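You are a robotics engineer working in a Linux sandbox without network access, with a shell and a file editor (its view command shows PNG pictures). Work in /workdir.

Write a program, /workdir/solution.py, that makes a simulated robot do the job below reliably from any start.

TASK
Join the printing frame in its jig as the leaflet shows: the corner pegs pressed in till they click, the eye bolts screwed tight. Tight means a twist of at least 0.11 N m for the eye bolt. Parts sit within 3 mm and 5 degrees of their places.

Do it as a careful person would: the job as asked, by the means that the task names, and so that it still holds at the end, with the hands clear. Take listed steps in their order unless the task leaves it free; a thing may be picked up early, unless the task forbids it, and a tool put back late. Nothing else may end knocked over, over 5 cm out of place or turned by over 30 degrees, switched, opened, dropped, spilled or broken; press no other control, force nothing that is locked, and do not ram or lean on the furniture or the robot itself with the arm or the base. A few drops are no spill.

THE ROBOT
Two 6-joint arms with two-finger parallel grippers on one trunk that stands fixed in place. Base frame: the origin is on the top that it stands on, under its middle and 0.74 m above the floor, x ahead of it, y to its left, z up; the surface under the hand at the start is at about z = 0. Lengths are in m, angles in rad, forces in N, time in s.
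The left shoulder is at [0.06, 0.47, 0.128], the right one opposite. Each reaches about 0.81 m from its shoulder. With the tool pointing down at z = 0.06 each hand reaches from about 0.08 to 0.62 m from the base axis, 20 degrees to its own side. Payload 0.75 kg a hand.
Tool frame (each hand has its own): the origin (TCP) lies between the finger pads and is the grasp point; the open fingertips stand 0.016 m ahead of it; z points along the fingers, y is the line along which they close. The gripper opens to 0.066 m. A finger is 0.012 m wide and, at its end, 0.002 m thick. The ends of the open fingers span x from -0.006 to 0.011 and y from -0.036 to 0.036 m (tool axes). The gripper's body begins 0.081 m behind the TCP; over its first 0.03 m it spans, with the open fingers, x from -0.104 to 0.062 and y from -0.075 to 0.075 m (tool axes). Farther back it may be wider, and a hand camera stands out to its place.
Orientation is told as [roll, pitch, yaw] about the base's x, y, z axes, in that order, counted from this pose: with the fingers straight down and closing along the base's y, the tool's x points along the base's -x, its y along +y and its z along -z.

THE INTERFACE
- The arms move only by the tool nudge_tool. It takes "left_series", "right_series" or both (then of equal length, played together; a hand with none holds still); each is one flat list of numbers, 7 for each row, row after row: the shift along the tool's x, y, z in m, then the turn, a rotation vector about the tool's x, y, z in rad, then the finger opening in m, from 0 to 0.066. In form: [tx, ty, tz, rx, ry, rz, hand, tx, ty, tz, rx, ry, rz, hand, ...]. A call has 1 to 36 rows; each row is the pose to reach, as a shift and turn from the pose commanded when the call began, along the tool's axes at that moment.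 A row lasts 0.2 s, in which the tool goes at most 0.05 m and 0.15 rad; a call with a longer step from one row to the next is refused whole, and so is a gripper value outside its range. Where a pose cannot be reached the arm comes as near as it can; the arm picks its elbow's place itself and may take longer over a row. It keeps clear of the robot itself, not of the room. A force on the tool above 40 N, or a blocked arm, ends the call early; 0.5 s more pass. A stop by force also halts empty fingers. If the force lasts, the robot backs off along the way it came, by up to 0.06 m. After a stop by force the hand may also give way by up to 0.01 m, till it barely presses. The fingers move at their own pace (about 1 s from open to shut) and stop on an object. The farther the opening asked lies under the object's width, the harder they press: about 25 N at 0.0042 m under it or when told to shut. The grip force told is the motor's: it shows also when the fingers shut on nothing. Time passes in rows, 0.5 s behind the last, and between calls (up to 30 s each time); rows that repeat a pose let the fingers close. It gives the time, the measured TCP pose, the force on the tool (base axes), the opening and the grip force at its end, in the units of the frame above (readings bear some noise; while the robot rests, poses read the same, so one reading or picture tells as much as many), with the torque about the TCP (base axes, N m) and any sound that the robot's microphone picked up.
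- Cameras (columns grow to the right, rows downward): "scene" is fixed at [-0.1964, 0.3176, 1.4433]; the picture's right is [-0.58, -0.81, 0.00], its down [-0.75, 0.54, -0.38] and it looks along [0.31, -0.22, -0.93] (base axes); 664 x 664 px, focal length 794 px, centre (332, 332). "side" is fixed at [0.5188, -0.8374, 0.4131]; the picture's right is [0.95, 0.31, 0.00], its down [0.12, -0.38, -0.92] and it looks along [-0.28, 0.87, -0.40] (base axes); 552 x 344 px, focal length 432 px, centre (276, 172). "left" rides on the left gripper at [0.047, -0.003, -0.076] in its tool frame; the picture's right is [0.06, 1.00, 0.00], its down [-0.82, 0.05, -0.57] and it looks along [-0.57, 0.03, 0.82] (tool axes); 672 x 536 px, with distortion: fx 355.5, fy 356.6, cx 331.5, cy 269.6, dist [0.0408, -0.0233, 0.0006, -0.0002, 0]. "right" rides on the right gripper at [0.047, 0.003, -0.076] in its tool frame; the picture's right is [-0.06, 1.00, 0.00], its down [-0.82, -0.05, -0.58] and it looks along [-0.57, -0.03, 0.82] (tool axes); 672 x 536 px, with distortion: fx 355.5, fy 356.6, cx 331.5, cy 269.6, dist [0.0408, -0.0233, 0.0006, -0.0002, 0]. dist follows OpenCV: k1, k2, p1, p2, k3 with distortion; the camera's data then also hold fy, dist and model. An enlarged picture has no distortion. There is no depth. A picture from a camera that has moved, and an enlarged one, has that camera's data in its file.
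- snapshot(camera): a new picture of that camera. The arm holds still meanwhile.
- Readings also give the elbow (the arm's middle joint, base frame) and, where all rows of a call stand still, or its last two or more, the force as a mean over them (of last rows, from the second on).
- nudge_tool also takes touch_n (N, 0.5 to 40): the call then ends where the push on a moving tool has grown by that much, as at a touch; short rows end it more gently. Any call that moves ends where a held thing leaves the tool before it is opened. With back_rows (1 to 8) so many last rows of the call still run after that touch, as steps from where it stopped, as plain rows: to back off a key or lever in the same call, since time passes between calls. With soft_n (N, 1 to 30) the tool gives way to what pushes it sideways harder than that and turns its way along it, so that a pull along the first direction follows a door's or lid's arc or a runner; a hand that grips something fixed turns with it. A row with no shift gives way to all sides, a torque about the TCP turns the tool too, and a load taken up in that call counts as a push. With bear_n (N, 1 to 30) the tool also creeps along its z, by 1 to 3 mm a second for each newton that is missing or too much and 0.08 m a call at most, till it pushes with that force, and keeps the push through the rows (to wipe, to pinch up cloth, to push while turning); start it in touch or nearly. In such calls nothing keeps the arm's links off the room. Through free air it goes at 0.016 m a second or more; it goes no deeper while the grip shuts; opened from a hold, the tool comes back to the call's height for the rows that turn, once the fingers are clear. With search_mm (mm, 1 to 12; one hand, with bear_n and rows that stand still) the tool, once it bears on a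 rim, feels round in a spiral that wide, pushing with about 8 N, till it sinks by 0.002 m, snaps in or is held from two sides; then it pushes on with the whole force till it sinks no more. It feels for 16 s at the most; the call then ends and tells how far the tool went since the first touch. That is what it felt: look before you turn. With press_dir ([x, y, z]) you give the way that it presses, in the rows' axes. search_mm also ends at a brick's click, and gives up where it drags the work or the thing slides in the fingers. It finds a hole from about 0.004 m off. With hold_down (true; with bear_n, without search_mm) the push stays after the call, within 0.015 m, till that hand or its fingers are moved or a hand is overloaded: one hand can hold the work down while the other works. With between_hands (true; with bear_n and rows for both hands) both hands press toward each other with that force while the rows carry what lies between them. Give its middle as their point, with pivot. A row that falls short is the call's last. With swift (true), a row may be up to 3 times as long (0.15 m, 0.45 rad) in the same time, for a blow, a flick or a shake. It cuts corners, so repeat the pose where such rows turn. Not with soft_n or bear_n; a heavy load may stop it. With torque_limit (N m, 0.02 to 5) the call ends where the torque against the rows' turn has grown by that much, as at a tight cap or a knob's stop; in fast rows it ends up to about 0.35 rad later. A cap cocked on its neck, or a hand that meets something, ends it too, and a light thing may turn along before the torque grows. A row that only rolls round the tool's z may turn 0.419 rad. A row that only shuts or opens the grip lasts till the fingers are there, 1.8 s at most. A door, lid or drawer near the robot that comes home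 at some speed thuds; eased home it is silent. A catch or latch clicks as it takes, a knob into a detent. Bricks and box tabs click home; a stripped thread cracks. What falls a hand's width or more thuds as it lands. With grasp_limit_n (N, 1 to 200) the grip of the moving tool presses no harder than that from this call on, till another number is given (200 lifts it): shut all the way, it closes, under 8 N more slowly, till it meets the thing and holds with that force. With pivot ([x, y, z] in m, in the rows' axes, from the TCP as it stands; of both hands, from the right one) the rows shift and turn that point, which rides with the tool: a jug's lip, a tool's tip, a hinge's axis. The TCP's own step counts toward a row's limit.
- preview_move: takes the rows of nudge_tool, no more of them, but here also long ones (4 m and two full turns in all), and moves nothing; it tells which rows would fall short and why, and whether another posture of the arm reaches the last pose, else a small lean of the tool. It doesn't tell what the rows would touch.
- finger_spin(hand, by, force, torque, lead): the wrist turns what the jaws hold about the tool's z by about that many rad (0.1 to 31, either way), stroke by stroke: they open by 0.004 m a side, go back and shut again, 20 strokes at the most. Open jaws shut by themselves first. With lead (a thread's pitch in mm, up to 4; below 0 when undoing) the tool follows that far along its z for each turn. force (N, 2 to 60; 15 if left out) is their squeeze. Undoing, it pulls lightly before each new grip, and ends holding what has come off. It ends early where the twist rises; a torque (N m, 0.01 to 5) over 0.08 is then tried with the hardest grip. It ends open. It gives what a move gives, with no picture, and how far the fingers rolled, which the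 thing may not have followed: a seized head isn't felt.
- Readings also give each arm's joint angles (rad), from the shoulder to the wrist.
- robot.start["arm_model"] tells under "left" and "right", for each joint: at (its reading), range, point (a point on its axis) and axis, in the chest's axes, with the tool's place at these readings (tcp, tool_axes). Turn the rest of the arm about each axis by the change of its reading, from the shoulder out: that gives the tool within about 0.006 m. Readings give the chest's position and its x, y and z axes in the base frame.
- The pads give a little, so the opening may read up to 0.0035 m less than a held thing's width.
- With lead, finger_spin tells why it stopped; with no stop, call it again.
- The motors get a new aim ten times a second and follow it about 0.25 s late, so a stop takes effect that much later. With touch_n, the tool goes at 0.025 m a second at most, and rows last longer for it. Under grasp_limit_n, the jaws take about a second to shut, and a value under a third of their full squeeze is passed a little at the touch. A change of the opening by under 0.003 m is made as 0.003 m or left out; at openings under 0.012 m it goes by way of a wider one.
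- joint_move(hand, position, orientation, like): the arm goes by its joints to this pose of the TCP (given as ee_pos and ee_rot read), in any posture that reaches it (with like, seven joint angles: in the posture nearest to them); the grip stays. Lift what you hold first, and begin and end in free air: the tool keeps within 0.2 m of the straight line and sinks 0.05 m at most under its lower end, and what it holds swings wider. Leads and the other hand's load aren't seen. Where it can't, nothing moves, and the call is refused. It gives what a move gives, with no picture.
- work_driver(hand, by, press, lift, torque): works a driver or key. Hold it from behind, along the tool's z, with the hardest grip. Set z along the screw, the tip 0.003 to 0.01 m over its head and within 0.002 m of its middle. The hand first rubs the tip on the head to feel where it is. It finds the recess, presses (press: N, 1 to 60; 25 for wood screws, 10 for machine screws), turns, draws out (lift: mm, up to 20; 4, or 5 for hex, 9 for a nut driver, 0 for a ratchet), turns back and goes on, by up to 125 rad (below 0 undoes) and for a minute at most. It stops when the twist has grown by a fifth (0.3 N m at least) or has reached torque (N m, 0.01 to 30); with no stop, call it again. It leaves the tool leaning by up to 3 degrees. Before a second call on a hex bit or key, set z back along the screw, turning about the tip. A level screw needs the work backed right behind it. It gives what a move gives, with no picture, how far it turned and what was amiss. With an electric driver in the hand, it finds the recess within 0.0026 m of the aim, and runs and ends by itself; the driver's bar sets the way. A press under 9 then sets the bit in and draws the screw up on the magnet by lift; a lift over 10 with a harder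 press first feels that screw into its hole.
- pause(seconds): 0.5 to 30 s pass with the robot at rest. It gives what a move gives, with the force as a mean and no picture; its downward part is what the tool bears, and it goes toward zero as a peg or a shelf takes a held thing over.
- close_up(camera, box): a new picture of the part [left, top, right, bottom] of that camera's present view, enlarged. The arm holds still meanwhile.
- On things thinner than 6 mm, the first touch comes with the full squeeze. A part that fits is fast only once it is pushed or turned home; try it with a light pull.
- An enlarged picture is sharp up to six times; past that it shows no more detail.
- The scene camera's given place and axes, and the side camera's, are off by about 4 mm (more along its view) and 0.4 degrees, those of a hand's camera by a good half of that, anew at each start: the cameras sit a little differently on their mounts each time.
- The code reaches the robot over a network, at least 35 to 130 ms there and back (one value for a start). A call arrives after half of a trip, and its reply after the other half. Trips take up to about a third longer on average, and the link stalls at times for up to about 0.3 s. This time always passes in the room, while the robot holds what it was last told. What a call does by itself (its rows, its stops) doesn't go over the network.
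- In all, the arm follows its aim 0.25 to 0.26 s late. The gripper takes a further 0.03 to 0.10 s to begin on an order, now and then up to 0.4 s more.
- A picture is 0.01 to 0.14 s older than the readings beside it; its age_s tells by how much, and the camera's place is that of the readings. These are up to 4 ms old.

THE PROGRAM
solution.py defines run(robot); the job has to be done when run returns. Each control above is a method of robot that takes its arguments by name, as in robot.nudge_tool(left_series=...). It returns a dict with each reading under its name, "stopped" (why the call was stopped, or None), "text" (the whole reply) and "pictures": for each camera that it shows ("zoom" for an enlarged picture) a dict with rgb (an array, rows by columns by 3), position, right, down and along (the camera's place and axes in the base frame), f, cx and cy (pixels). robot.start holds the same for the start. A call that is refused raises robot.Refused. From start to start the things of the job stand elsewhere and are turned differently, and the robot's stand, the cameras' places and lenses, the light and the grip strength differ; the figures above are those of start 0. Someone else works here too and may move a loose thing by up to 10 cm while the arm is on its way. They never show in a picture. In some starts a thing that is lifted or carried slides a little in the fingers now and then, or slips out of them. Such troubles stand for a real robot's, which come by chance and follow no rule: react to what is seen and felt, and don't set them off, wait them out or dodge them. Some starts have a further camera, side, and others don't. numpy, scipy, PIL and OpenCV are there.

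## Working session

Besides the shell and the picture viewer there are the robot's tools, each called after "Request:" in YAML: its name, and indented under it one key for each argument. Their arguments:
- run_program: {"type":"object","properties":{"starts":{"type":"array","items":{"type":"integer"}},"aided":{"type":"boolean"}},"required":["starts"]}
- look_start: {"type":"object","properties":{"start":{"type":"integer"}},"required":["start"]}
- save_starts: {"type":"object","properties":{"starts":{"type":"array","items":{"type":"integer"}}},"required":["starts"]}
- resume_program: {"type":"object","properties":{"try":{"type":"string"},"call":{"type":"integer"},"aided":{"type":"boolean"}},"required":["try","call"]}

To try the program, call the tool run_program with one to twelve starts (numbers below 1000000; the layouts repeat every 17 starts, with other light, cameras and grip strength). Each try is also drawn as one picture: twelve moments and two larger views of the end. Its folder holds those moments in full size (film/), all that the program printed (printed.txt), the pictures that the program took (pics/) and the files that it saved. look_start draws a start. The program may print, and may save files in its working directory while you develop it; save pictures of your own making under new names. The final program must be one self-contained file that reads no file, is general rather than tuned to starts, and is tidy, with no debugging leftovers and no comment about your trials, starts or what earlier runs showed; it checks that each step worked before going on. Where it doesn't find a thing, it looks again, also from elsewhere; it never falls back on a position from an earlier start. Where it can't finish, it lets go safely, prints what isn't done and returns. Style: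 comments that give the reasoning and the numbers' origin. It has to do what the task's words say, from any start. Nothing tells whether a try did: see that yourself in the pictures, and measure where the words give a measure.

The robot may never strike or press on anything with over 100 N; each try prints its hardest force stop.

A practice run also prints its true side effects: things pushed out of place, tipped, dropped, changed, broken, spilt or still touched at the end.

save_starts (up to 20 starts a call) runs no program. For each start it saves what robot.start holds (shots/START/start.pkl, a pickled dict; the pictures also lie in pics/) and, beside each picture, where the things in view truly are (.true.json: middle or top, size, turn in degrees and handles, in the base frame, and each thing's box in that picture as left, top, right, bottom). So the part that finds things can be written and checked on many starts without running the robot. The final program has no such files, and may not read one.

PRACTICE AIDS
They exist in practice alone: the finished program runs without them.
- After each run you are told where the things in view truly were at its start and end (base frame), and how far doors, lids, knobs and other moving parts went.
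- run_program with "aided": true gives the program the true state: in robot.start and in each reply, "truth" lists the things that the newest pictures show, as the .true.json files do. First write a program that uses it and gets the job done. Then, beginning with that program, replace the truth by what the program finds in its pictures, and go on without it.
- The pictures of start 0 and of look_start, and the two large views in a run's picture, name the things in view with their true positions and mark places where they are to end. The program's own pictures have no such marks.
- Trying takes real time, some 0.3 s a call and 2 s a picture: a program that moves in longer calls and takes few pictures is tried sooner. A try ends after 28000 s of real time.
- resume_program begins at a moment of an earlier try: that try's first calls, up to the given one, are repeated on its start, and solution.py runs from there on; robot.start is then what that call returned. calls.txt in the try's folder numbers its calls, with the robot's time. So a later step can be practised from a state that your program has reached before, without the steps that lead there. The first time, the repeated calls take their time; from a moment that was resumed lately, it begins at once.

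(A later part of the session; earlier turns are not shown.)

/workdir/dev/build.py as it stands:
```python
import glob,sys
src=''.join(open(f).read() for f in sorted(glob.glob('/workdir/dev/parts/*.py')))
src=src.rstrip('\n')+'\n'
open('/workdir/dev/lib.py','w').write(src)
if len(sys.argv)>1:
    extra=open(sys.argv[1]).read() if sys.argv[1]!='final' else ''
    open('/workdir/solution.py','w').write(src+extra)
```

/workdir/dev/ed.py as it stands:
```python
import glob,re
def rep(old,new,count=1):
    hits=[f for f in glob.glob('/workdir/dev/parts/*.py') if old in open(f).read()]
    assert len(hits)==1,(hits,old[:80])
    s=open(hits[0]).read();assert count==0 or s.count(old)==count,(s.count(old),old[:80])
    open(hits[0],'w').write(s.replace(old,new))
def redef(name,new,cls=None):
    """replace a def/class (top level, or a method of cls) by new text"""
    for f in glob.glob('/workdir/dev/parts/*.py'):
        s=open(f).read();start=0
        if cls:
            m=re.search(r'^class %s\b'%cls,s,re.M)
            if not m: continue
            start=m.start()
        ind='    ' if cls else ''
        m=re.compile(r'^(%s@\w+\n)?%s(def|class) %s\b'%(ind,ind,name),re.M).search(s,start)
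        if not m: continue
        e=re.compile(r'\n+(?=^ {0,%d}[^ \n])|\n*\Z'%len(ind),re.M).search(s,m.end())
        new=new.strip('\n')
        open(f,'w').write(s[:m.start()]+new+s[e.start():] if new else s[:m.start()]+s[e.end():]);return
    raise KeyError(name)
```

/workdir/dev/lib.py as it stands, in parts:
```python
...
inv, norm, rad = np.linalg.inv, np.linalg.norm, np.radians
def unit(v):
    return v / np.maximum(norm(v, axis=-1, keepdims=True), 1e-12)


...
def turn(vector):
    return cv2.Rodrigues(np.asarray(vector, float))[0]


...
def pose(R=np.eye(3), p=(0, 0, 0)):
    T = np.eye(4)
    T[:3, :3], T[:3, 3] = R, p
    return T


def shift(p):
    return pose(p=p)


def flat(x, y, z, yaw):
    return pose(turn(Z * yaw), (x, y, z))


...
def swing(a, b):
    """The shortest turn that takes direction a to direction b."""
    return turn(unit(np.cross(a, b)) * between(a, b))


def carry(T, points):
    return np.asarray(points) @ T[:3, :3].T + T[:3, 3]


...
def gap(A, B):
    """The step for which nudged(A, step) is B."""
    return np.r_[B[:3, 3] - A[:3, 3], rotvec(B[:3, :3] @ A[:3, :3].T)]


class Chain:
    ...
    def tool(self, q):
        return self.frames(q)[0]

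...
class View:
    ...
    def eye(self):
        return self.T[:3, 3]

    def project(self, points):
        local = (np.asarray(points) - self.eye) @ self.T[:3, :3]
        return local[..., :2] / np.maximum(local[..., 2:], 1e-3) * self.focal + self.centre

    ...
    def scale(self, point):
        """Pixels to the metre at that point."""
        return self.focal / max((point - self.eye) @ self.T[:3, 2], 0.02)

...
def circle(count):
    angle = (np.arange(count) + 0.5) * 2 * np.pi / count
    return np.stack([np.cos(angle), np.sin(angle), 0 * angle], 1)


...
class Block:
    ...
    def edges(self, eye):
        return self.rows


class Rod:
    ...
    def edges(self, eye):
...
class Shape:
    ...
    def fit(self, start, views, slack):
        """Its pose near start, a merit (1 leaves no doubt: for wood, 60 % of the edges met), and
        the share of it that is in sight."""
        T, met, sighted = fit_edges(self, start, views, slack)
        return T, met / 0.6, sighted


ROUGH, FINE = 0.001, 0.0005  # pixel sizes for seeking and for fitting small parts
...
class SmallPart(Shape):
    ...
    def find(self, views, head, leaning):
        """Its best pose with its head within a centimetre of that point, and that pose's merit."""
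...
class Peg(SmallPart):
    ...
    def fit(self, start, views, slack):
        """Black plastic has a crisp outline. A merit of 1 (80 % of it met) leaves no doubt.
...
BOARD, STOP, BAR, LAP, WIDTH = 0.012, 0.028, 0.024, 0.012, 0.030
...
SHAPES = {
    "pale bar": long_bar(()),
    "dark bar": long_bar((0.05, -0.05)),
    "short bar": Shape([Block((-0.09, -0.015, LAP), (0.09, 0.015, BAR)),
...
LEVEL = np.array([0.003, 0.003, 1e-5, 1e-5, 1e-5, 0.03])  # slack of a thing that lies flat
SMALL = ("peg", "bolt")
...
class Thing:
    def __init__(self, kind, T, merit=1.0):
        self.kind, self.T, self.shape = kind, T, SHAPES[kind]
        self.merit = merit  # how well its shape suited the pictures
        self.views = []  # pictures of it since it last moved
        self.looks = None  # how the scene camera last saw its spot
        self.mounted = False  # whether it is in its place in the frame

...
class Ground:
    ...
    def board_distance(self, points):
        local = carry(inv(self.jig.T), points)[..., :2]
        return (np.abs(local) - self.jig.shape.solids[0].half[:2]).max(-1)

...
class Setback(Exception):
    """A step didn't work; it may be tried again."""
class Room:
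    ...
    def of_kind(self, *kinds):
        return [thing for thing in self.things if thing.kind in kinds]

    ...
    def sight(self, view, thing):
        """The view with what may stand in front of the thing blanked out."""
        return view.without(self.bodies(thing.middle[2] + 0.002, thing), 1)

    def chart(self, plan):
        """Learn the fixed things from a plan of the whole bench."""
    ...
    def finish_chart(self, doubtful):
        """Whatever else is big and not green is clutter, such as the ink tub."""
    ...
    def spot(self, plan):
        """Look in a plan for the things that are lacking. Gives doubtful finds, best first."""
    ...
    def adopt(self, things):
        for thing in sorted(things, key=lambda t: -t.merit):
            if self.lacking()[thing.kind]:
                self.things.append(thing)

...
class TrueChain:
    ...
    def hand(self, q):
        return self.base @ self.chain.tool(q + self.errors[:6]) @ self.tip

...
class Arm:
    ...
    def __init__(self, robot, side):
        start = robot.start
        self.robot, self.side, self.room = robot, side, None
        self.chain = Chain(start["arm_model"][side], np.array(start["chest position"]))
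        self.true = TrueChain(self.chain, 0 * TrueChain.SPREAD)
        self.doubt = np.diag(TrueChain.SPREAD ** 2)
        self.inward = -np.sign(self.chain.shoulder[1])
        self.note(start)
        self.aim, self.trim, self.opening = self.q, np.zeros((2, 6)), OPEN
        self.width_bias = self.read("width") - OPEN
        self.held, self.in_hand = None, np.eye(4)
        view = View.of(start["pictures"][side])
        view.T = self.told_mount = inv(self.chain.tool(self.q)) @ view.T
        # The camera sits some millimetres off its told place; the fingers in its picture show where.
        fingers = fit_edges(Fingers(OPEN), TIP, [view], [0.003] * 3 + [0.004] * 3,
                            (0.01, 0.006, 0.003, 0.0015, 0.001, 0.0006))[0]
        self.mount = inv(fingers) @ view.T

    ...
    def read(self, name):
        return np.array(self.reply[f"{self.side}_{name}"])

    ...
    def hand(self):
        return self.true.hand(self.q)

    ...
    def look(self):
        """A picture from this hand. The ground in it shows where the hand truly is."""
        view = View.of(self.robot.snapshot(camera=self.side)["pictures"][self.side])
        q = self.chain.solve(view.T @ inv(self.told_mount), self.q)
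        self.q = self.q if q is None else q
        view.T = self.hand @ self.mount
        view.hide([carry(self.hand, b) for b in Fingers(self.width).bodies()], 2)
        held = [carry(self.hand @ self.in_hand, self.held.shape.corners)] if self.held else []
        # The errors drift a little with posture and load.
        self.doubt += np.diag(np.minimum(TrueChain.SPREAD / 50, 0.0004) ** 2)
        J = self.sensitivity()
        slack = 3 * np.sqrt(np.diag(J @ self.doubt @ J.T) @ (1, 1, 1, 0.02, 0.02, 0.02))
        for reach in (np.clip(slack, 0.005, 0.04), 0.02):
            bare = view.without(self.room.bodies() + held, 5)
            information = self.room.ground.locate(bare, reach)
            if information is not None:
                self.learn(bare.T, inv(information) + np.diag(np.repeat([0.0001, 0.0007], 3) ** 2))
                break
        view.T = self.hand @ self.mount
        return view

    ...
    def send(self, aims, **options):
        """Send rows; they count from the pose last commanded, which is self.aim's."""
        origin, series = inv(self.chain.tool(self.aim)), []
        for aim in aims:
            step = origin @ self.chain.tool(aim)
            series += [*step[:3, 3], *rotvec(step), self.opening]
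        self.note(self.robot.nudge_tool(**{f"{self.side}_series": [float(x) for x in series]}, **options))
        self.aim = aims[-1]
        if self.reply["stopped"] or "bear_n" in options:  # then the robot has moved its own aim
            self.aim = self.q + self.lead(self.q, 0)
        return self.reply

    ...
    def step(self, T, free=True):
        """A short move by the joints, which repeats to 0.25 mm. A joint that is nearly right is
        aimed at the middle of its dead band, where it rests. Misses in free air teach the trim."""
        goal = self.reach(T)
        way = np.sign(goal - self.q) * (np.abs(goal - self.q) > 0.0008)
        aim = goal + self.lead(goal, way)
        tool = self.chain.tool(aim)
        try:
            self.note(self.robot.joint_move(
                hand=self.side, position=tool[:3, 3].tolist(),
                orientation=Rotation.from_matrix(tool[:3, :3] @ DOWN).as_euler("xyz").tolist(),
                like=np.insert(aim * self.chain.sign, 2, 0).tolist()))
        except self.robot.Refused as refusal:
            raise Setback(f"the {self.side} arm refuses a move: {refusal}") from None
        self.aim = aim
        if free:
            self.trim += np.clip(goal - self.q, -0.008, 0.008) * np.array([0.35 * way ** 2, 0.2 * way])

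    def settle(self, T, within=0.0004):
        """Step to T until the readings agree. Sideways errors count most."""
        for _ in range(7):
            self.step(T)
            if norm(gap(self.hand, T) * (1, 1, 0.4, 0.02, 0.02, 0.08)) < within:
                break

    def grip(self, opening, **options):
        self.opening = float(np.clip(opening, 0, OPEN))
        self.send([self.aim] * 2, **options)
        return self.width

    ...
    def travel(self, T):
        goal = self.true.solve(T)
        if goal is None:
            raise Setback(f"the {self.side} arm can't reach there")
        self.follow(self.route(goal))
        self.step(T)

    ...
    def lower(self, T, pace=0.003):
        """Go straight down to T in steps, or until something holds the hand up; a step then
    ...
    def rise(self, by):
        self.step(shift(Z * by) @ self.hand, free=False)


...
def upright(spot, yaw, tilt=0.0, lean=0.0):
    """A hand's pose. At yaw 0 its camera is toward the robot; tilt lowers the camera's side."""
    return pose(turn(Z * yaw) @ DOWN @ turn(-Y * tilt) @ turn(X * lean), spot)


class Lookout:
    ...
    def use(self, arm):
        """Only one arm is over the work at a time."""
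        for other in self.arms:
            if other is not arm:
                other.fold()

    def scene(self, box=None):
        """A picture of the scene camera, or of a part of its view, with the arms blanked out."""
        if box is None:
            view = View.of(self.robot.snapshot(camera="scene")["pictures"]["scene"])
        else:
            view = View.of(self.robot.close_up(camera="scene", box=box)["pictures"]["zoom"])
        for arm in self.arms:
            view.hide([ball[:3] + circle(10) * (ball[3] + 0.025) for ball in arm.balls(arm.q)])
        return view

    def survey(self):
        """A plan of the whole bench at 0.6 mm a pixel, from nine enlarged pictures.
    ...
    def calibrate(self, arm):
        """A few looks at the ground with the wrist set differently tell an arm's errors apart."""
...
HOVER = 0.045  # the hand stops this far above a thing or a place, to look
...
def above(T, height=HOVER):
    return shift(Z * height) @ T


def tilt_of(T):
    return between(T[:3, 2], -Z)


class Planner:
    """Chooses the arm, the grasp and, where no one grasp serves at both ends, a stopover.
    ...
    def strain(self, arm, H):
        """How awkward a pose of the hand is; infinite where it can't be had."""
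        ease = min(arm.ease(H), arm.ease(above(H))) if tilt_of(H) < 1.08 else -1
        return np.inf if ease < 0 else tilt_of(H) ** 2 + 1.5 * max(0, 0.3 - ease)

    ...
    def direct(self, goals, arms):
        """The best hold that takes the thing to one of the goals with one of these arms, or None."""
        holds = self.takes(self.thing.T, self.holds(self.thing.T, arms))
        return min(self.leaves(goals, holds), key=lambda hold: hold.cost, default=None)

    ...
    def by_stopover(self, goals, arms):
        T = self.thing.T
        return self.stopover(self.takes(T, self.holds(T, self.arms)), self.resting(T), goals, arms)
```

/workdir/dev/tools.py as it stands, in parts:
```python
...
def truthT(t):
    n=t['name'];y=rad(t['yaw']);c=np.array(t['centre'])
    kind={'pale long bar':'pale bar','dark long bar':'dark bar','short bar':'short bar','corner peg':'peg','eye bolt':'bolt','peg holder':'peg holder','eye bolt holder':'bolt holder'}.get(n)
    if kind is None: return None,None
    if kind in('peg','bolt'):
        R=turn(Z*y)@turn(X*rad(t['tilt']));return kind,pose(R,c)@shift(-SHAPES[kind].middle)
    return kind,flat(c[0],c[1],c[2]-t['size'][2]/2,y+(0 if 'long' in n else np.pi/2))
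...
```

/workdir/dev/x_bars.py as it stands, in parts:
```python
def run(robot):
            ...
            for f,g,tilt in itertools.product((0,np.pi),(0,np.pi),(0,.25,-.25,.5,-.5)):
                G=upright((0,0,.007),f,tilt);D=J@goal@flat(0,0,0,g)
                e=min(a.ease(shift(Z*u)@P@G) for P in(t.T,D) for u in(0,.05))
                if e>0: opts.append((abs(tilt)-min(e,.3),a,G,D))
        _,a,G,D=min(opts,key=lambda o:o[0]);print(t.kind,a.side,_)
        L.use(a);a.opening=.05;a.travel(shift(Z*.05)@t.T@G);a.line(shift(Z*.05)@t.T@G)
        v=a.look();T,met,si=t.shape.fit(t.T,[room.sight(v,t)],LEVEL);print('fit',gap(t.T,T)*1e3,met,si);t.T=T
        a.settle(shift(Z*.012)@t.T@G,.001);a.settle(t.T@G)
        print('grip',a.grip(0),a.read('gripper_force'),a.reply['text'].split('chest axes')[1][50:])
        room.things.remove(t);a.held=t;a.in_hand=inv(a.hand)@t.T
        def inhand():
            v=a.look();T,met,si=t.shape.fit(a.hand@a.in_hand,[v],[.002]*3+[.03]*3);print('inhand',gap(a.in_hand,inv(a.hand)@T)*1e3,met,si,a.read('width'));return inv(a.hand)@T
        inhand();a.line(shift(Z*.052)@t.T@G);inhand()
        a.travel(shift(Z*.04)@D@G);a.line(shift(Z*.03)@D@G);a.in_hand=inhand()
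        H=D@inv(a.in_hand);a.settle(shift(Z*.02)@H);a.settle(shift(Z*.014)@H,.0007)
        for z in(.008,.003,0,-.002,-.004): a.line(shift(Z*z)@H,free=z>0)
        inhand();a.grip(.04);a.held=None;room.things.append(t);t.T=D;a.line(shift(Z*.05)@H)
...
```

View /workdir/start0/pics/000_scene.png

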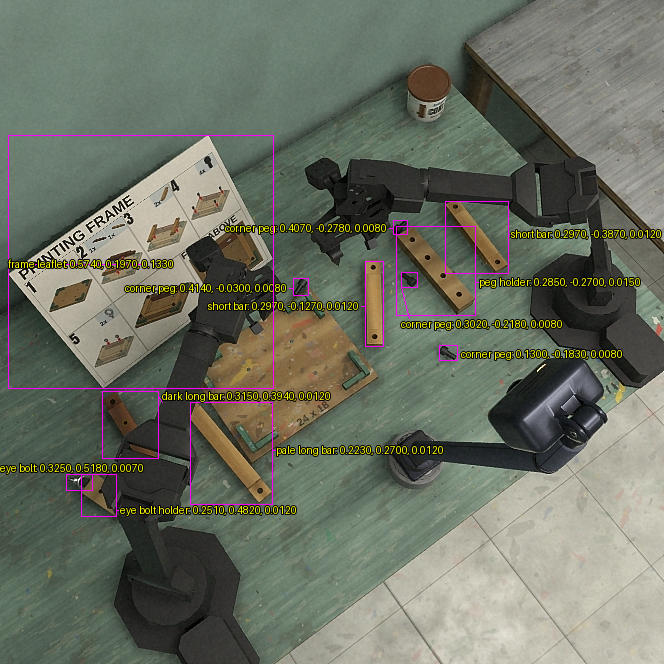

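```bash
cd /workdir/dev; cat > parts/k_handle.py <<'EOF'


# ---------------------------------------------------------------- handling a thing

# How far a held thing may have slid along, and turned about, the hand's axes.
GRIPPED = np.array([0.002, 0.0002, 0.002, 0.01, 0.1, 0.01])


def spiral(pitch, rings):
    """Level offsets that cover a disc, from the middle outward."""
    return np.vstack([np.zeros(3)] + [circle(6 * k) * k * pitch for k in range(1, rings + 1)])


class Handler(Lookout):
    def examine(self, arm, thing):
        """Look at a thing from the hand, and correct its pose."""
        view, shape = self.room.sight(arm.look(), thing), thing.shape
        slack = LEVEL + (thing.kind in SMALL) * np.array([0, 0, 0.001, 0.07, 0.07, 0.1])
        T, merit, _ = shape.fit(thing.T, [view], slack)
        if merit < 0.9 and thing.kind in SMALL:
            T, merit = shape.find([view], carry(thing.T, Z * shape.HEAD), True)
        if merit < 0.8:
            raise Setback(f"a {thing.kind} isn't where it was")
        if norm(carry(T, shape.middle) - thing.middle) < 0.003 and thing.views:
            T = shape.fit(T, thing.views + [view], slack)[0]
        thing.T = T

    def take(self, thing, plan):
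        """Pick the thing up by the hold that plan() chooses, and lift it."""
        for _ in range(3):
            hold, before = plan(), thing.T
            if hold is None:
                raise Setback(f"there is no way to move a {thing.kind}")
            arm = hold.arm
            self.use(arm)
            arm.opening = hold.opening
            arm.travel(above(thing.T @ hold.grasp))
            self.examine(arm, thing)
            if thing.kind == "peg":  # its roll means nothing, so the grasp keeps the old one
                thing.T = pose(swing(before[:3, 2], thing.T[:3, 2]) @ before[:3, :3], thing.T[:3, 3])
            if np.abs(gap(before @ hold.grasp, thing.T @ hold.grasp) / np.repeat([0.003, 0.15], 3)).max() < 1:
                break
        else:
            raise Setback(f"a {thing.kind} won't lie still")
        H = thing.T @ hold.grasp
        if thing.kind in SMALL:  # keep the planned tilt, which has room
            H[:3, :3] = turn(Z * gap(before, thing.T)[5]) @ (before @ hold.grasp)[:3, :3]
        arm.step(above(H, 0.025))
        arm.settle(above(H, 0.019), 0.001)
        if arm.lower(above(H, 0.003), 0.006) > 0.004:
            raise Setback(f"something is in the way beside a {thing.kind}")
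        arm.settle(H)
        width = arm.grip(0)
        if abs(width - hold.width) > 0.0035:
            arm.grip(hold.opening)
            raise Setback(f"the fingers missed a {thing.kind}")
        arm.held, arm.in_hand = thing, inv(arm.hand) @ thing.T
        arm.in_hand[1, 3] -= (arm.in_hand @ hold.grasp)[1, 3]  # the fingers centre it
        self.room.things.remove(thing)
        thing.views = []
        arm.seen = self.in_sight(arm, arm.in_hand)
        arm.rise(0.012)
        arm.step(above(H))
        return hold

    def in_sight(self, arm, guess):
        """Where the hand's camera sees the held thing, in the hand's axes."""
        view, shape, H = arm.look(), arm.held.shape, arm.hand
        axes, lever = H[:3, :3].T, H[:3, :3] @ carry(guess, shape.middle)
        basis = np.block([[axes, 0 * axes], [np.cross(axes, lever), axes]]).T * GRIPPED
        T, merit, _ = shape.fit(H @ guess, [view], basis)
        return inv(H) @ T

    def check_hold(self, arm):
        """Follow the thing if it has slid. Only the change in the picture counts, since one
        camera judges depth poorly."""
        if arm.width < 0.002:
            raise Setback(f"a {arm.held.kind} has slipped out")
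        seen = self.in_sight(arm, arm.seen)
        corners = arm.held.shape.corners
        if norm(carry(seen, corners) - carry(arm.seen, corners), axis=1).max() > 0.001:
            arm.in_hand, arm.seen = seen @ inv(arm.seen) @ arm.in_hand, seen

    def bring(self, hold):
        arm = hold.arm
        arm.travel(above(hold.goal @ hold.grasp))
        self.check_hold(arm)

    def seat(self, arm, goal, depth, offsets):
        """Lower the held thing by depth into a recess; where it catches, try beside."""
        for offset in offsets:
            H = shift(offset) @ goal @ inv(arm.in_hand)
            arm.step(above(H, depth + 0.006), free=False)
            arm.settle(above(H, depth + 0.002))
            if arm.lower(H) < 0.003:
                return
            arm.step(above(H, depth + 0.008), free=False)
            self.check_hold(arm)
        raise Setback(f"a {arm.held.kind} won't go into its place")

    def let_go(self, arm, opening):
        thing, arm.held = arm.held, None
        thing.T = arm.hand @ arm.in_hand
        self.room.things.append(thing)
        arm.grip(opening)
        H = arm.hand
        for height in (0.008, 0.02, HOVER):
            arm.step(above(H, height), free=False)

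    def lay_down(self, hold):
        arm, thing = hold.arm, hold.arm.held
        self.bring(hold)
        self.seat(arm, hold.goal, 0.003, spiral(0, 0))
        self.let_go(arm, hold.release)
        thing.T = hold.goal
        self.examine(arm, thing)

    def fetch(self, thing, goals, arms):
        """Bring the thing over one of the goals, by way of stopovers if need be."""
        planner = Planner(self.room, self.arms, thing)
        for _ in range(4):
            hold = self.take(thing, lambda: planner.direct(goals, arms) or planner.by_stopover(goals, arms))
            if any(hold.goal is goal for goal in goals):
                self.bring(hold)
                return hold
            self.lay_down(hold)
        raise Setback(f"a {thing.kind} can't be brought to its place")
EOF
cat > parts/l_job.py <<'EOF'


# ---------------------------------------------------------------- the job

def standing(point):
    return [flat(*point, yaw) for yaw in rad(range(0, 360, 15))]


class Job(Handler):
    def prepare(self):
        plan = self.survey()
        self.room.chart(plan)
        doubtful = self.room.spot(plan)
        self.room.finish_chart(doubtful)
        self.room.adopt(doubtful)
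        for arm in self.arms:
            self.calibrate(arm)

    def loose(self, kind, point):
        things = [thing for thing in self.room.of_kind(kind) if not thing.mounted]
        if not things:
            raise Setback(f"a {kind} is missing")
        return min(things, key=lambda thing: norm(thing.middle - point))

    def clear_jig(self):
        for thing in self.room.of_kind(*SMALL):
            if not thing.mounted and self.room.ground.board_distance(thing.middle) < 0:
                planner = Planner(self.room, self.arms, thing)
                holder = self.room.of_kind("bolt holder")[0]
                goals = standing(carry(holder.T, holder.shape.holes[0, :3]) - 0.009 * Z)
                self.lay_down(self.take(thing, lambda: planner.by_stopover(goals, self.arms)))

    def lay_bar(self, kind, T):
        thing = self.loose(kind, T[:3, 3])
        hold = self.fetch(thing, [T, T @ flat(0, 0, 0, np.pi)], self.arms)
        self.seat(hold.arm, hold.goal, STOP - BOARD, spiral(0.0008, 2))
        self.let_go(hold.arm, hold.release)
        thing.T = hold.goal
        self.examine(hold.arm, thing)
        thing.mounted = True

    def set_peg(self, hole):
        thing = self.loose("peg", hole)
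        hold = self.fetch(thing, standing(hole - 0.01 * Z), self.arms)
        self.seat(hold.arm, hold.goal, 0.01, spiral(0.0015, 2))
        self.let_go(hold.arm, hold.release)
        thing.T, thing.mounted = hold.goal, True
        self.press(thing, hole)

    def press(self, thing, hole):
        planner = Planner(self.room, self.arms, thing)
        top = hole + 0.012 * Z
        poses = [(arm, upright(top, yaw, tilt)) for arm in self.arms for yaw in rad(range(0, 360, 30))
                 for tilt in (0, 0.15, 0.3)]
        arm, H = min(poses, key=lambda entry: planner.strain(*entry))
        self.use(arm)
        arm.opening = 0
        arm.travel(above(H))
        arm.look()
        arm.settle(above(H, 0.016), 0.001)
        arm.lower(H)
        arm.send([arm.aim] * 15, bear_n=30, press_dir=(-Z @ arm.chain.tool(arm.aim)[:3, :3]).tolist())
        arm.step(above(H, 0.01), free=False)
        arm.step(above(H))
        thing.T = shift(hole - 0.022 * Z)
        arm.look()

    def work(self):
        J = self.room.jig.T
        self.clear_jig()
        self.lay_bar("dark bar", J @ flat(0, 0.0753, BOARD, 0))
        self.lay_bar("pale bar", J @ flat(0, -0.0753, BOARD, 0))
        for x in (-0.1053, 0.1053):
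            self.lay_bar("short bar", J @ flat(x, 0, BOARD, np.pi / 2))
        for bar in self.room.of_kind("short bar"):
            for hole in bar.shape.holes:
                self.set_peg(carry(bar.T, hole[:3]))
EOF
cat > spy.py <<'EOF'
"""dev logging: spy.install(globals(), robot)"""
import sys,time,pickle,os,traceback
import numpy as np,cv2
np.set_printoptions(suppress=True,precision=1,linewidth=200)
F=None;N=[0]
def log(*a):
    print(*a,file=F,flush=True)
def install(G,robot,keep=True):
    global F
    F=open('log.txt','w');os.makedirs('v',exist_ok=True)
    globals().update({k:v for k,v in G.items() if not k.startswith('__') and k not in('run','log')})
    calls=[0];state={}
    for name in('nudge_tool','joint_move','snapshot','close_up','pause','finger_spin'):
        def w(f=getattr(robot,name),name=name):
            def g(**k):
                r=f(**k);calls[0]+=1
                if r.get('truth'): state['truth']=r['truth']
                t=[l for l in r['text'].split('\n') if not l.startswith(('left_','right_','clock','chest'))]
                t=' '.join(t)
                if name not in('snapshot','close_up') and (r['stopped'] or len(k)>1 and name!='joint_move' or any(x in t.lower() for x in('sound','click','thud','crack','slid','slip'))): log('    TEXT#%d'%calls[0],t[:400])
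                return r
            return g
        try: setattr(robot,name,w())
        except Exception as e: log('nowrap',e)
    def wrap_(cls,name,after=None,before=None):
        if not hasattr(cls,name): return
        f=getattr(cls,name)
        def g(*a,**k):
            c=before(*a,**k) if before else None
            r=f(*a,**k)
            if after: after(r,c,*a,**k)
            return r
        setattr(cls,name,g)
    wrap_(Arm,'step',lambda r,c,s,T,free=True:log('      #%d step'%calls[0],s.side[0],'z%.1f'%(T[2,3]*1e3),gap(T,s.hand)*1e3,'F',s.read('force'),'w%.1f'%(s.width*1e3),'' if free else '*'))
    wrap_(Arm,'learn',before=lambda s,c,n:log('    innov',s.side,gap(s.hand@s.mount,c)*1e3))
    wrap_(Arm,'grip',lambda r,c,s,o,**k:log('    #%d grip %.1f -> %.1f'%(calls[0],o*1e3,r*1e3),s.read('gripper_force'),'moved',gap(c,s.hand)*1e3),lambda s,*a,**k:s.hand)
    wrap_(Arm,'lower',lambda r,c,s,*a,**k:log('    lower left %.1f'%(r*1e3)))
    wrap_(Arm,'travel',before=lambda s,T,*a,**k:log('    #%d travel'%calls[0],s.side,T[:3,3]*1e3,'tilt %.2f'%tilt_of(T)))
    def looked(r,c,s,*a,**k): state['view']=r
    wrap_(Arm,'look',looked)
    def shot(tag,shape,T,T0,arm):
        v=state['view'];N[0]+=1;im=overlay(v,shape,T,360,1.25)
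        cv2.putText(im,'%d %s'%(N[0],tag),(3,14),0,.45,(255,255,0));cv2.imwrite('v/%03d.jpg'%N[0],im[...,::-1])
        if keep: pickle.dump(dict(tag=tag,jpg=cv2.imencode('.png',v.rgb)[1],hid=cv2.imencode('.png',v.hidden)[1],f=v.focal,c=v.centre,cam=v.T,T=T,T0=T0,H=arm.hand,w=arm.width),open('v/%03d.pkl'%N[0],'wb'))
        return N[0]
    for c in(Shape,Peg,EyeBolt): wrap_(c,'fit',lambda r,c,*a,**k:state.update(merit=r[1:]))
    f=Handler.examine
    def examine(s,arm,t,*a,**k):
        T0=t.T
        try: return f(s,arm,t,*a,**k)
        finally: log('  examine',t.kind,gap(T0@shift(t.shape.middle),t.T@shift(t.shape.middle))*1e3,'merit %.2f %.2f'%state['merit'],'v',shot('ex '+t.kind,t.shape,t.T,T0,arm))
    Handler.examine=examine
    wrap_(Handler,'in_sight',lambda r,c,s,arm,g,*a:log('  in hand',None if r is None else gap(g,r)*1e3,'merit %.2f %.2f'%state['merit'],'v',shot('in '+arm.held.kind,arm.held.shape,arm.hand@(g if r is None else r),arm.hand@g,arm)))
    def truth(kind,p):
        n={'pale bar':'pale long bar','dark bar':'dark long bar','peg':'corner peg','bolt':'eye bolt'}.get(kind,kind)
        c=[t for t in state.get('truth',[]) if t['name']==n]
        if c: t=min(c,key=lambda t:norm(np.array(t['centre'])-p));return np.array(t['centre'])*1e3,(np.array(t['centre'])-p)*1e3,t.get('yaw'),t.get('tilt')
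    wrap_(Handler,'take',lambda h,c,s,t,*a:log(' took',h.arm.side,h.width,'tilts %.2f %.2f'%(tilt_of(t.T@h.grasp),tilt_of(h.goal@h.grasp)),'to',h.goal[:3,3]*1e3),lambda s,t,*a:log(' #%d TAKE'%calls[0],t.kind,t.middle*1e3,'cpu %.0f'%time.process_time()))
    for n in('seat','let_go','lay_down','lay_bar','set_peg','press','recount','recover','set_bolt','screw'):
        wrap_(Job,n,before=lambda *a,n=n,**k:log(' #%d %s'%(calls[0],n.upper())))
    state['calls']=calls;state['truthof']=truth
    return state
def overlay(view,shape,T,size=400,pad=1.15,gamma=.7):
    m=carry(T,shape.middle);c=view.project(m);r=shape.radius*pad*view.scale(m)
    if r>330: r=336;c=np.array([336,268.])
    k=size/2/r
    M=np.array([[k,0,size/2-k*c[0]],[0,k,size/2-k*c[1]]])
    im=cv2.warpAffine(view.rgb,M,(size,size),flags=cv2.INTER_CUBIC);im=(255*(im/255.)**gamma).astype('u1')
    hid=cv2.warpAffine(view.hidden,M,(size,size),flags=0)>0;im[hid,2]=np.minimum(im[hid,2].astype(int)+40,255)
    if isinstance(shape,EyeBolt): s=shape.skins[FINE];e=s[abs((unit(s[:,3:])*unit(carry(inv(T),view.eye)-s[:,:3])).sum(1))<.13][::3]
    else: e=shape.edges(carry(inv(T),view.eye))
    for u in np.clip((view.project(carry(T,e[:,:3]))-c)*k+size/2,-99,999): cv2.circle(im,(int(u[0]*16),int(u[1]*16)),14,(255,0,0),-1,cv2.LINE_AA,4)
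    return im
EOF
cat > x_job.py <<'EOF'


def run(robot):
    import sys,traceback;sys.path.insert(0,'/workdir/dev');import spy
    st=spy.install(globals(),robot)
    try:
        job=Job(robot);job.prepare();job.work()
    except Exception as e:
        spy.log(traceback.format_exc());print('END',repr(e),st['calls'])
EOF
./py - <<'EOF'
from ed import *
rep("self.held, self.in_hand = None, np.eye(4)","self.held = self.in_hand = self.seen = None")
rep("        self.looks = None  # how the scene camera last saw its spot\n","")
EOF
./py build.py x_job.py; ./py -c "import lib"
```

```text
(no output)
```

Request:
run_program:
  starts: [7,8,9,11]
  aided: true

```text
start 7: the program ran to its end; ended at 40 s after 21 calls; force stops 0; side effects: none; picture: runs/018_start7/film.png
truly, at the start (base frame, m): pale long bar middle [0.225, 0.202, 0.012], turned 171.0 degrees; dark long bar middle [0.226, 0.29, 0.012], turned 170.0 degrees; short bar middle [0.134, -0.146, 0.012], turned 82.0 degrees; short bar middle [0.232, -0.254, 0.012], turned -65.0 degrees; corner peg middle [0.481, -0.197, 0.008], turned -38.0 degrees; corner peg middle [0.396, -0.324, 0.008], turned -56.0 degrees; corner peg middle [0.355, -0.452, 0.008], turned 134.0 degrees; corner peg middle [0.444, -0.312, 0.008], turned -167.0 degrees; eye bolt middle [0.411, 0.03, 0.019], turned 16.0 degrees; eye bolt middle [0.44, 0.434, 0.007], turned -57.0 degrees; frame leaflet middle [0.585, 0.102, 0.133], turned -84.0 degrees; peg holder middle [0.335, -0.37, 0.015], turned -90.0 degrees; eye bolt holder middle [0.335, 0.37, 0.012], turned -90.0 degrees
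truly, at the end (base frame, m): pale long bar middle [0.225, 0.202, 0.012], turned 171.0 degrees; dark long bar middle [0.226, 0.29, 0.012], turned 170.0 degrees; short bar middle [0.134, -0.146, 0.012], turned 82.0 degrees; short bar middle [0.232, -0.254, 0.012], turned -65.0 degrees; corner peg middle [0.481, -0.197, 0.008], turned -38.0 degrees; corner peg middle [0.396, -0.324, 0.008], turned -56.0 degrees; corner peg middle [0.355, -0.452, 0.008], turned 134.0 degrees; corner peg middle [0.444, -0.312, 0.008], turned -167.0 degrees; eye bolt middle [0.411, 0.03, 0.019], turned 16.0 degrees; eye bolt middle [0.44, 0.434, 0.007], turned -57.0 degrees; peg holder middle [0.335, -0.37, 0.015], turned -90.0 degrees; eye bolt holder middle [0.335, 0.37, 0.012], turned -90.0 degrees; lid middle [0.67, -0.61, 0.081], turned -80.0 degrees; empty brown ink tub middle [0.67, -0.61, 0.041], turned -80.0 degrees
END ValueError('matmul: Input operand 1 does not have enough dimensions (has 0, gufunc core with signature (n?,k),(k,m?)->(n?,m?) requires 1)') [21]

start 8: the program ran to its end; ended at 40 s after 21 calls; force stops 0; side effects: none; picture: runs/018_start8/film.png
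truly, at the start (base frame, m): pale long bar middle [0.319, 0.221, 0.012], turned 4.0 degrees; dark long bar middle [0.364, 0.291, 0.012], turned -1.0 degrees; short bar middle [0.127, -0.168, 0.012], turned -127.0 degrees; short bar middle [0.439, -0.258, 0.012], turned -110.0 degrees; corner peg middle [0.496, -0.138, 0.008], turned 36.0 degrees; corner peg middle [0.203, -0.346, 0.008], turned 95.0 degrees; corner peg middle [0.406, -0.381, 0.008], turned 40.0 degrees; corner peg middle [0.422, -0.466, 0.008], turned -100.0 degrees; eye bolt middle [0.334, 0.1, 0.019], turned 86.0 degrees; eye bolt middle [0.4, 0.444, 0.007], turned 32.0 degrees; frame leaflet middle [0.634, 0.058, 0.133], turned -93.0 degrees; peg holder middle [0.39, -0.346, 0.015], turned -89.0 degrees; eye bolt holder middle [0.335, 0.37, 0.012], turned -90.0 degrees
truly, at the end (base frame, m): pale long bar middle [0.319, 0.221, 0.012], turned 4.0 degrees; dark long bar middle [0.364, 0.291, 0.012], turned -1.0 degrees; short bar middle [0.127, -0.168, 0.012], turned -127.0 degrees; short bar middle [0.439, -0.258, 0.012], turned -110.0 degrees; corner peg middle [0.496, -0.138, 0.008], turned 36.0 degrees; corner peg middle [0.203, -0.346, 0.008], turned 95.0 degrees; corner peg middle [0.406, -0.381, 0.008], turned 40.0 degrees; corner peg middle [0.422, -0.466, 0.008], turned -100.0 degrees; eye bolt middle [0.334, 0.1, 0.019], turned 86.0 degrees; eye bolt middle [0.4, 0.444, 0.007], turned 32.0 degrees; eye bolt holder middle [0.335, 0.37, 0.012], turned -90.0 degrees; peg holder middle [0.39, -0.346, 0.015], turned -89.0 degrees; lid middle [0.67, -0.61, 0.081], turned -80.0 degrees; empty brown ink tub middle [0.67, -0.61, 0.041], turned -80.0 degrees
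END ValueError('matmul: Input operand 1 does not have enough dimensions (has 0, gufunc core with signature (n?,k),(k,m?)->(n?,m?) requires 1)') [21]

start 9: the program ran to its end; ended at 39 s after 21 calls; force stops 0; side effects: none; picture: runs/018_start9/film.png
truly, at the start (base frame, m): pale long bar middle [0.118, 0.153, 0.012], turned -6.0 degrees; dark long bar middle [0.307, 0.26, 0.012], turned 0.0 degrees; short bar middle [0.508, -0.348, 0.012], turned 36.0 degrees; short bar middle [0.221, -0.297, 0.012], turned 169.0 degrees; corner peg middle [0.118, -0.206, 0.008], turned -72.0 degrees; corner peg middle [0.159, -0.35, 0.008], turned -136.0 degrees; corner peg middle [0.359, -0.28, 0.008], turned 0.0 degrees; corner peg middle [0.392, -0.504, 0.008], turned -31.0 degrees; eye bolt middle [0.173, 0.364, 0.007], turned -78.0 degrees; eye bolt middle [0.423, 0.048, 0.007], turned -52.0 degrees; frame leaflet middle [0.576, 0.049, 0.133], turned -94.0 degrees; peg holder middle [0.285, -0.42, 0.015], turned -90.0 degrees; eye bolt holder middle [0.285, 0.32, 0.012], turned -90.0 degrees
truly, at the end (base frame, m): pale long bar middle [0.118, 0.153, 0.012], turned -6.0 degrees; dark long bar middle [0.307, 0.26, 0.012], turned 0.0 degrees; short bar middle [0.508, -0.348, 0.012], turned 36.0 degrees; short bar middle [0.221, -0.297, 0.012], turned 169.0 degrees; corner peg middle [0.118, -0.206, 0.008], turned -72.0 degrees; corner peg middle [0.159, -0.35, 0.008], turned -136.0 degrees; corner peg middle [0.359, -0.28, 0.008], turned 0.0 degrees; corner peg middle [0.392, -0.504, 0.008], turned -31.0 degrees; eye bolt middle [0.173, 0.364, 0.007], turned -78.0 degrees; eye bolt middle [0.423, 0.048, 0.007], turned -52.0 degrees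; peg holder middle [0.285, -0.42, 0.015], turned -90.0 degrees; eye bolt holder middle [0.285, 0.32, 0.012], turned -90.0 degrees; lid middle [0.62, -0.66, 0.081], turned -80.0 degrees; empty brown ink tub middle [0.62, -0.66, 0.041], turned -80.0 degrees
END ValueError('matmul: Input operand 1 does not have enough dimensions (has 0, gufunc core with signature (n?,k),(k,m?)->(n?,m?) requires 1)') [21]

start 11: the program ran to its end; ended at 40 s after 21 calls; force stops 0; side effects: none; picture: runs/018_start11/film.png
truly, at the start (base frame, m): pale long bar middle [0.376, 0.294, 0.012], turned -6.0 degrees; dark long bar middle [0.305, 0.375, 0.012], turned 0.0 degrees; short bar middle [0.149, 0.016, 0.012], turned 173.0 degrees; short bar middle [0.166, -0.276, 0.012], turned 11.0 degrees; corner peg middle [0.467, -0.227, 0.008], turned 12.0 degrees; corner peg middle [0.485, -0.292, 0.008], turned -42.0 degrees; corner peg middle [0.261, -0.101, 0.008], turned 98.0 degrees; corner peg middle [0.474, 0.033, 0.008], turned 49.0 degrees; eye bolt middle [0.325, 0.081, 0.019], turned 27.0 degrees; eye bolt middle [0.24, 0.441, 0.007], turned -134.0 degrees; peg holder middle [0.335, -0.27, 0.015], turned -90.0 degrees; frame leaflet middle [0.634, 0.077, 0.133], turned -95.0 degrees; eye bolt holder middle [0.335, 0.47, 0.012], turned -90.0 degrees
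truly, at the end (base frame, m): pale long bar middle [0.376, 0.294, 0.012], turned -6.0 degrees; dark long bar middle [0.305, 0.375, 0.012], turned 0.0 degrees; short bar middle [0.149, 0.016, 0.012], turned 173.0 degrees; short bar middle [0.166, -0.276, 0.012], turned 11.0 degrees; corner peg middle [0.467, -0.227, 0.008], turned 12.0 degrees; corner peg middle [0.485, -0.292, 0.008], turned -42.0 degrees; corner peg middle [0.261, -0.101, 0.008], turned 98.0 degrees; corner peg middle [0.474, 0.033, 0.008], turned 49.0 degrees; eye bolt middle [0.325, 0.081, 0.019], turned 27.0 degrees; eye bolt middle [0.24, 0.441, 0.007], turned -134.0 degrees; eye bolt holder middle [0.335, 0.47, 0.012], turned -90.0 degrees; peg holder middle [0.335, -0.27, 0.015], turned -90.0 degrees; lid middle [0.67, -0.51, 0.081], turned -80.0 degrees; empty brown ink tub middle [0.67, -0.51, 0.041], turned -80.0 degrees
END ValueError('matmul: Input operand 1 does not have enough dimensions (has 0, gufunc core with signature (n?,k),(k,m?)->(n?,m?) requires 1)') [21]
```

```bash
cd /workdir/dev; tail -5 ../runs/018_start7/log.txt; ./py - <<'EOF'
from ed import *
rep("self.held = self.in_hand = self.seen = None","self.held, self.in_hand, self.seen = None, np.eye(4), np.eye(4)")
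EOF
./py build.py x_job.py; ./py -c "import lib"; rm -rf ../runs/018*
```

```text
  File "solution.py", line 1302, in sweep_balls
    return np.array([np.vstack([self.balls(q), moved_balls(self.true.hand(q) @ self.in_hand, load)])
                                                           ~~~~~~~~~~~~~~~~~~^~~~~~~~~~~~~~
ValueError: matmul: Input operand 1 does not have enough dimensions (has 0, gufunc core with signature (n?,k),(k,m?)->(n?,m?) requires 1)
```

Request:
run_program:
  starts: [7,9]
  aided: true

```text
start 7: the program ran to its end; ended at 505 s after 471 calls; force stops 0; side effects: sf side1 is still touched; picture: runs/019_start7/film.png
truly, at the start (base frame, m): pale long bar middle [0.225, 0.202, 0.012], turned 171.0 degrees; dark long bar middle [0.226, 0.29, 0.012], turned 170.0 degrees; short bar middle [0.134, -0.146, 0.012], turned 82.0 degrees; short bar middle [0.232, -0.254, 0.012], turned -65.0 degrees; corner peg middle [0.481, -0.197, 0.008], turned -38.0 degrees; corner peg middle [0.396, -0.324, 0.008], turned -56.0 degrees; corner peg middle [0.355, -0.452, 0.008], turned 134.0 degrees; corner peg middle [0.444, -0.312, 0.008], turned -167.0 degrees; eye bolt middle [0.411, 0.03, 0.019], turned 16.0 degrees; eye bolt middle [0.44, 0.434, 0.007], turned -57.0 degrees; frame leaflet middle [0.585, 0.102, 0.133], turned -84.0 degrees; peg holder middle [0.335, -0.37, 0.015], turned -90.0 degrees; eye bolt holder middle [0.335, 0.37, 0.012], turned -90.0 degrees
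truly, at the end (base frame, m): pale long bar middle [0.26, 0.0, 0.024], turned 90.0 degrees; dark long bar middle [0.411, 0.001, 0.024], turned 90.0 degrees; short bar middle [0.335, 0.106, 0.024], turned -90.0 degrees; short bar middle [0.36, -0.106, 0.051], turned 90.0 degrees; corner peg middle [0.481, -0.197, 0.008], turned -38.0 degrees; corner peg middle [0.396, -0.324, 0.008], turned -56.0 degrees; corner peg middle [0.355, -0.452, 0.008], turned 134.0 degrees; corner peg middle [0.444, -0.312, 0.008], turned -167.0 degrees; eye bolt middle [0.418, 0.2, 0.007], turned -14.0 degrees; eye bolt middle [0.44, 0.434, 0.007], turned -57.0 degrees; eye bolt holder middle [0.335, 0.37, 0.012], turned -90.0 degrees; peg holder middle [0.335, -0.37, 0.015], turned -90.0 degrees; frame leaflet middle [0.588, 0.103, 0.133], turned -83.0 degrees
END Setback("a short bar won't go into its place") [471]

start 9: the program ran to its end; ended at 417 s after 409 calls; force stops 0; side effects: sf side0 is still touched; picture: runs/019_start9/film.png
truly, at the start (base frame, m): pale long bar middle [0.118, 0.153, 0.012], turned -6.0 degrees; dark long bar middle [0.307, 0.26, 0.012], turned 0.0 degrees; short bar middle [0.508, -0.348, 0.012], turned 36.0 degrees; short bar middle [0.221, -0.297, 0.012], turned 169.0 degrees; corner peg middle [0.118, -0.206, 0.008], turned -72.0 degrees; corner peg middle [0.159, -0.35, 0.008], turned -136.0 degrees; corner peg middle [0.359, -0.28, 0.008], turned 0.0 degrees; corner peg middle [0.392, -0.504, 0.008], turned -31.0 degrees; eye bolt middle [0.173, 0.364, 0.007], turned -78.0 degrees; eye bolt middle [0.423, 0.048, 0.007], turned -52.0 degrees; frame leaflet middle [0.576, 0.049, 0.133], turned -94.0 degrees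; peg holder middle [0.285, -0.42, 0.015], turned -90.0 degrees; eye bolt holder middle [0.285, 0.32, 0.012], turned -90.0 degrees
truly, at the end (base frame, m): pale long bar middle [0.21, -0.049, 0.024], turned -90.0 degrees; dark long bar middle [0.361, -0.049, 0.024], turned 90.0 degrees; short bar middle [0.308, -0.155, 0.049], turned -89.0 degrees; short bar middle [0.285, 0.056, 0.024], turned 90.0 degrees; corner peg middle [0.118, -0.206, 0.008], turned -72.0 degrees; corner peg middle [0.159, -0.35, 0.008], turned -136.0 degrees; corner peg middle [0.359, -0.28, 0.008], turned 0.0 degrees; corner peg middle [0.392, -0.504, 0.008], turned -31.0 degrees; eye bolt middle [0.173, 0.364, 0.007], turned -78.0 degrees; eye bolt middle [0.423, 0.048, 0.007], turned -52.0 degrees; eye bolt holder middle [0.285, 0.32, 0.012], turned -90.0 degrees; peg holder middle [0.285, -0.42, 0.015], turned -90.0 degrees; frame leaflet middle [0.578, 0.049, 0.133], turned -93.0 degrees
END Setback("a short bar won't go into its place") [409]
```

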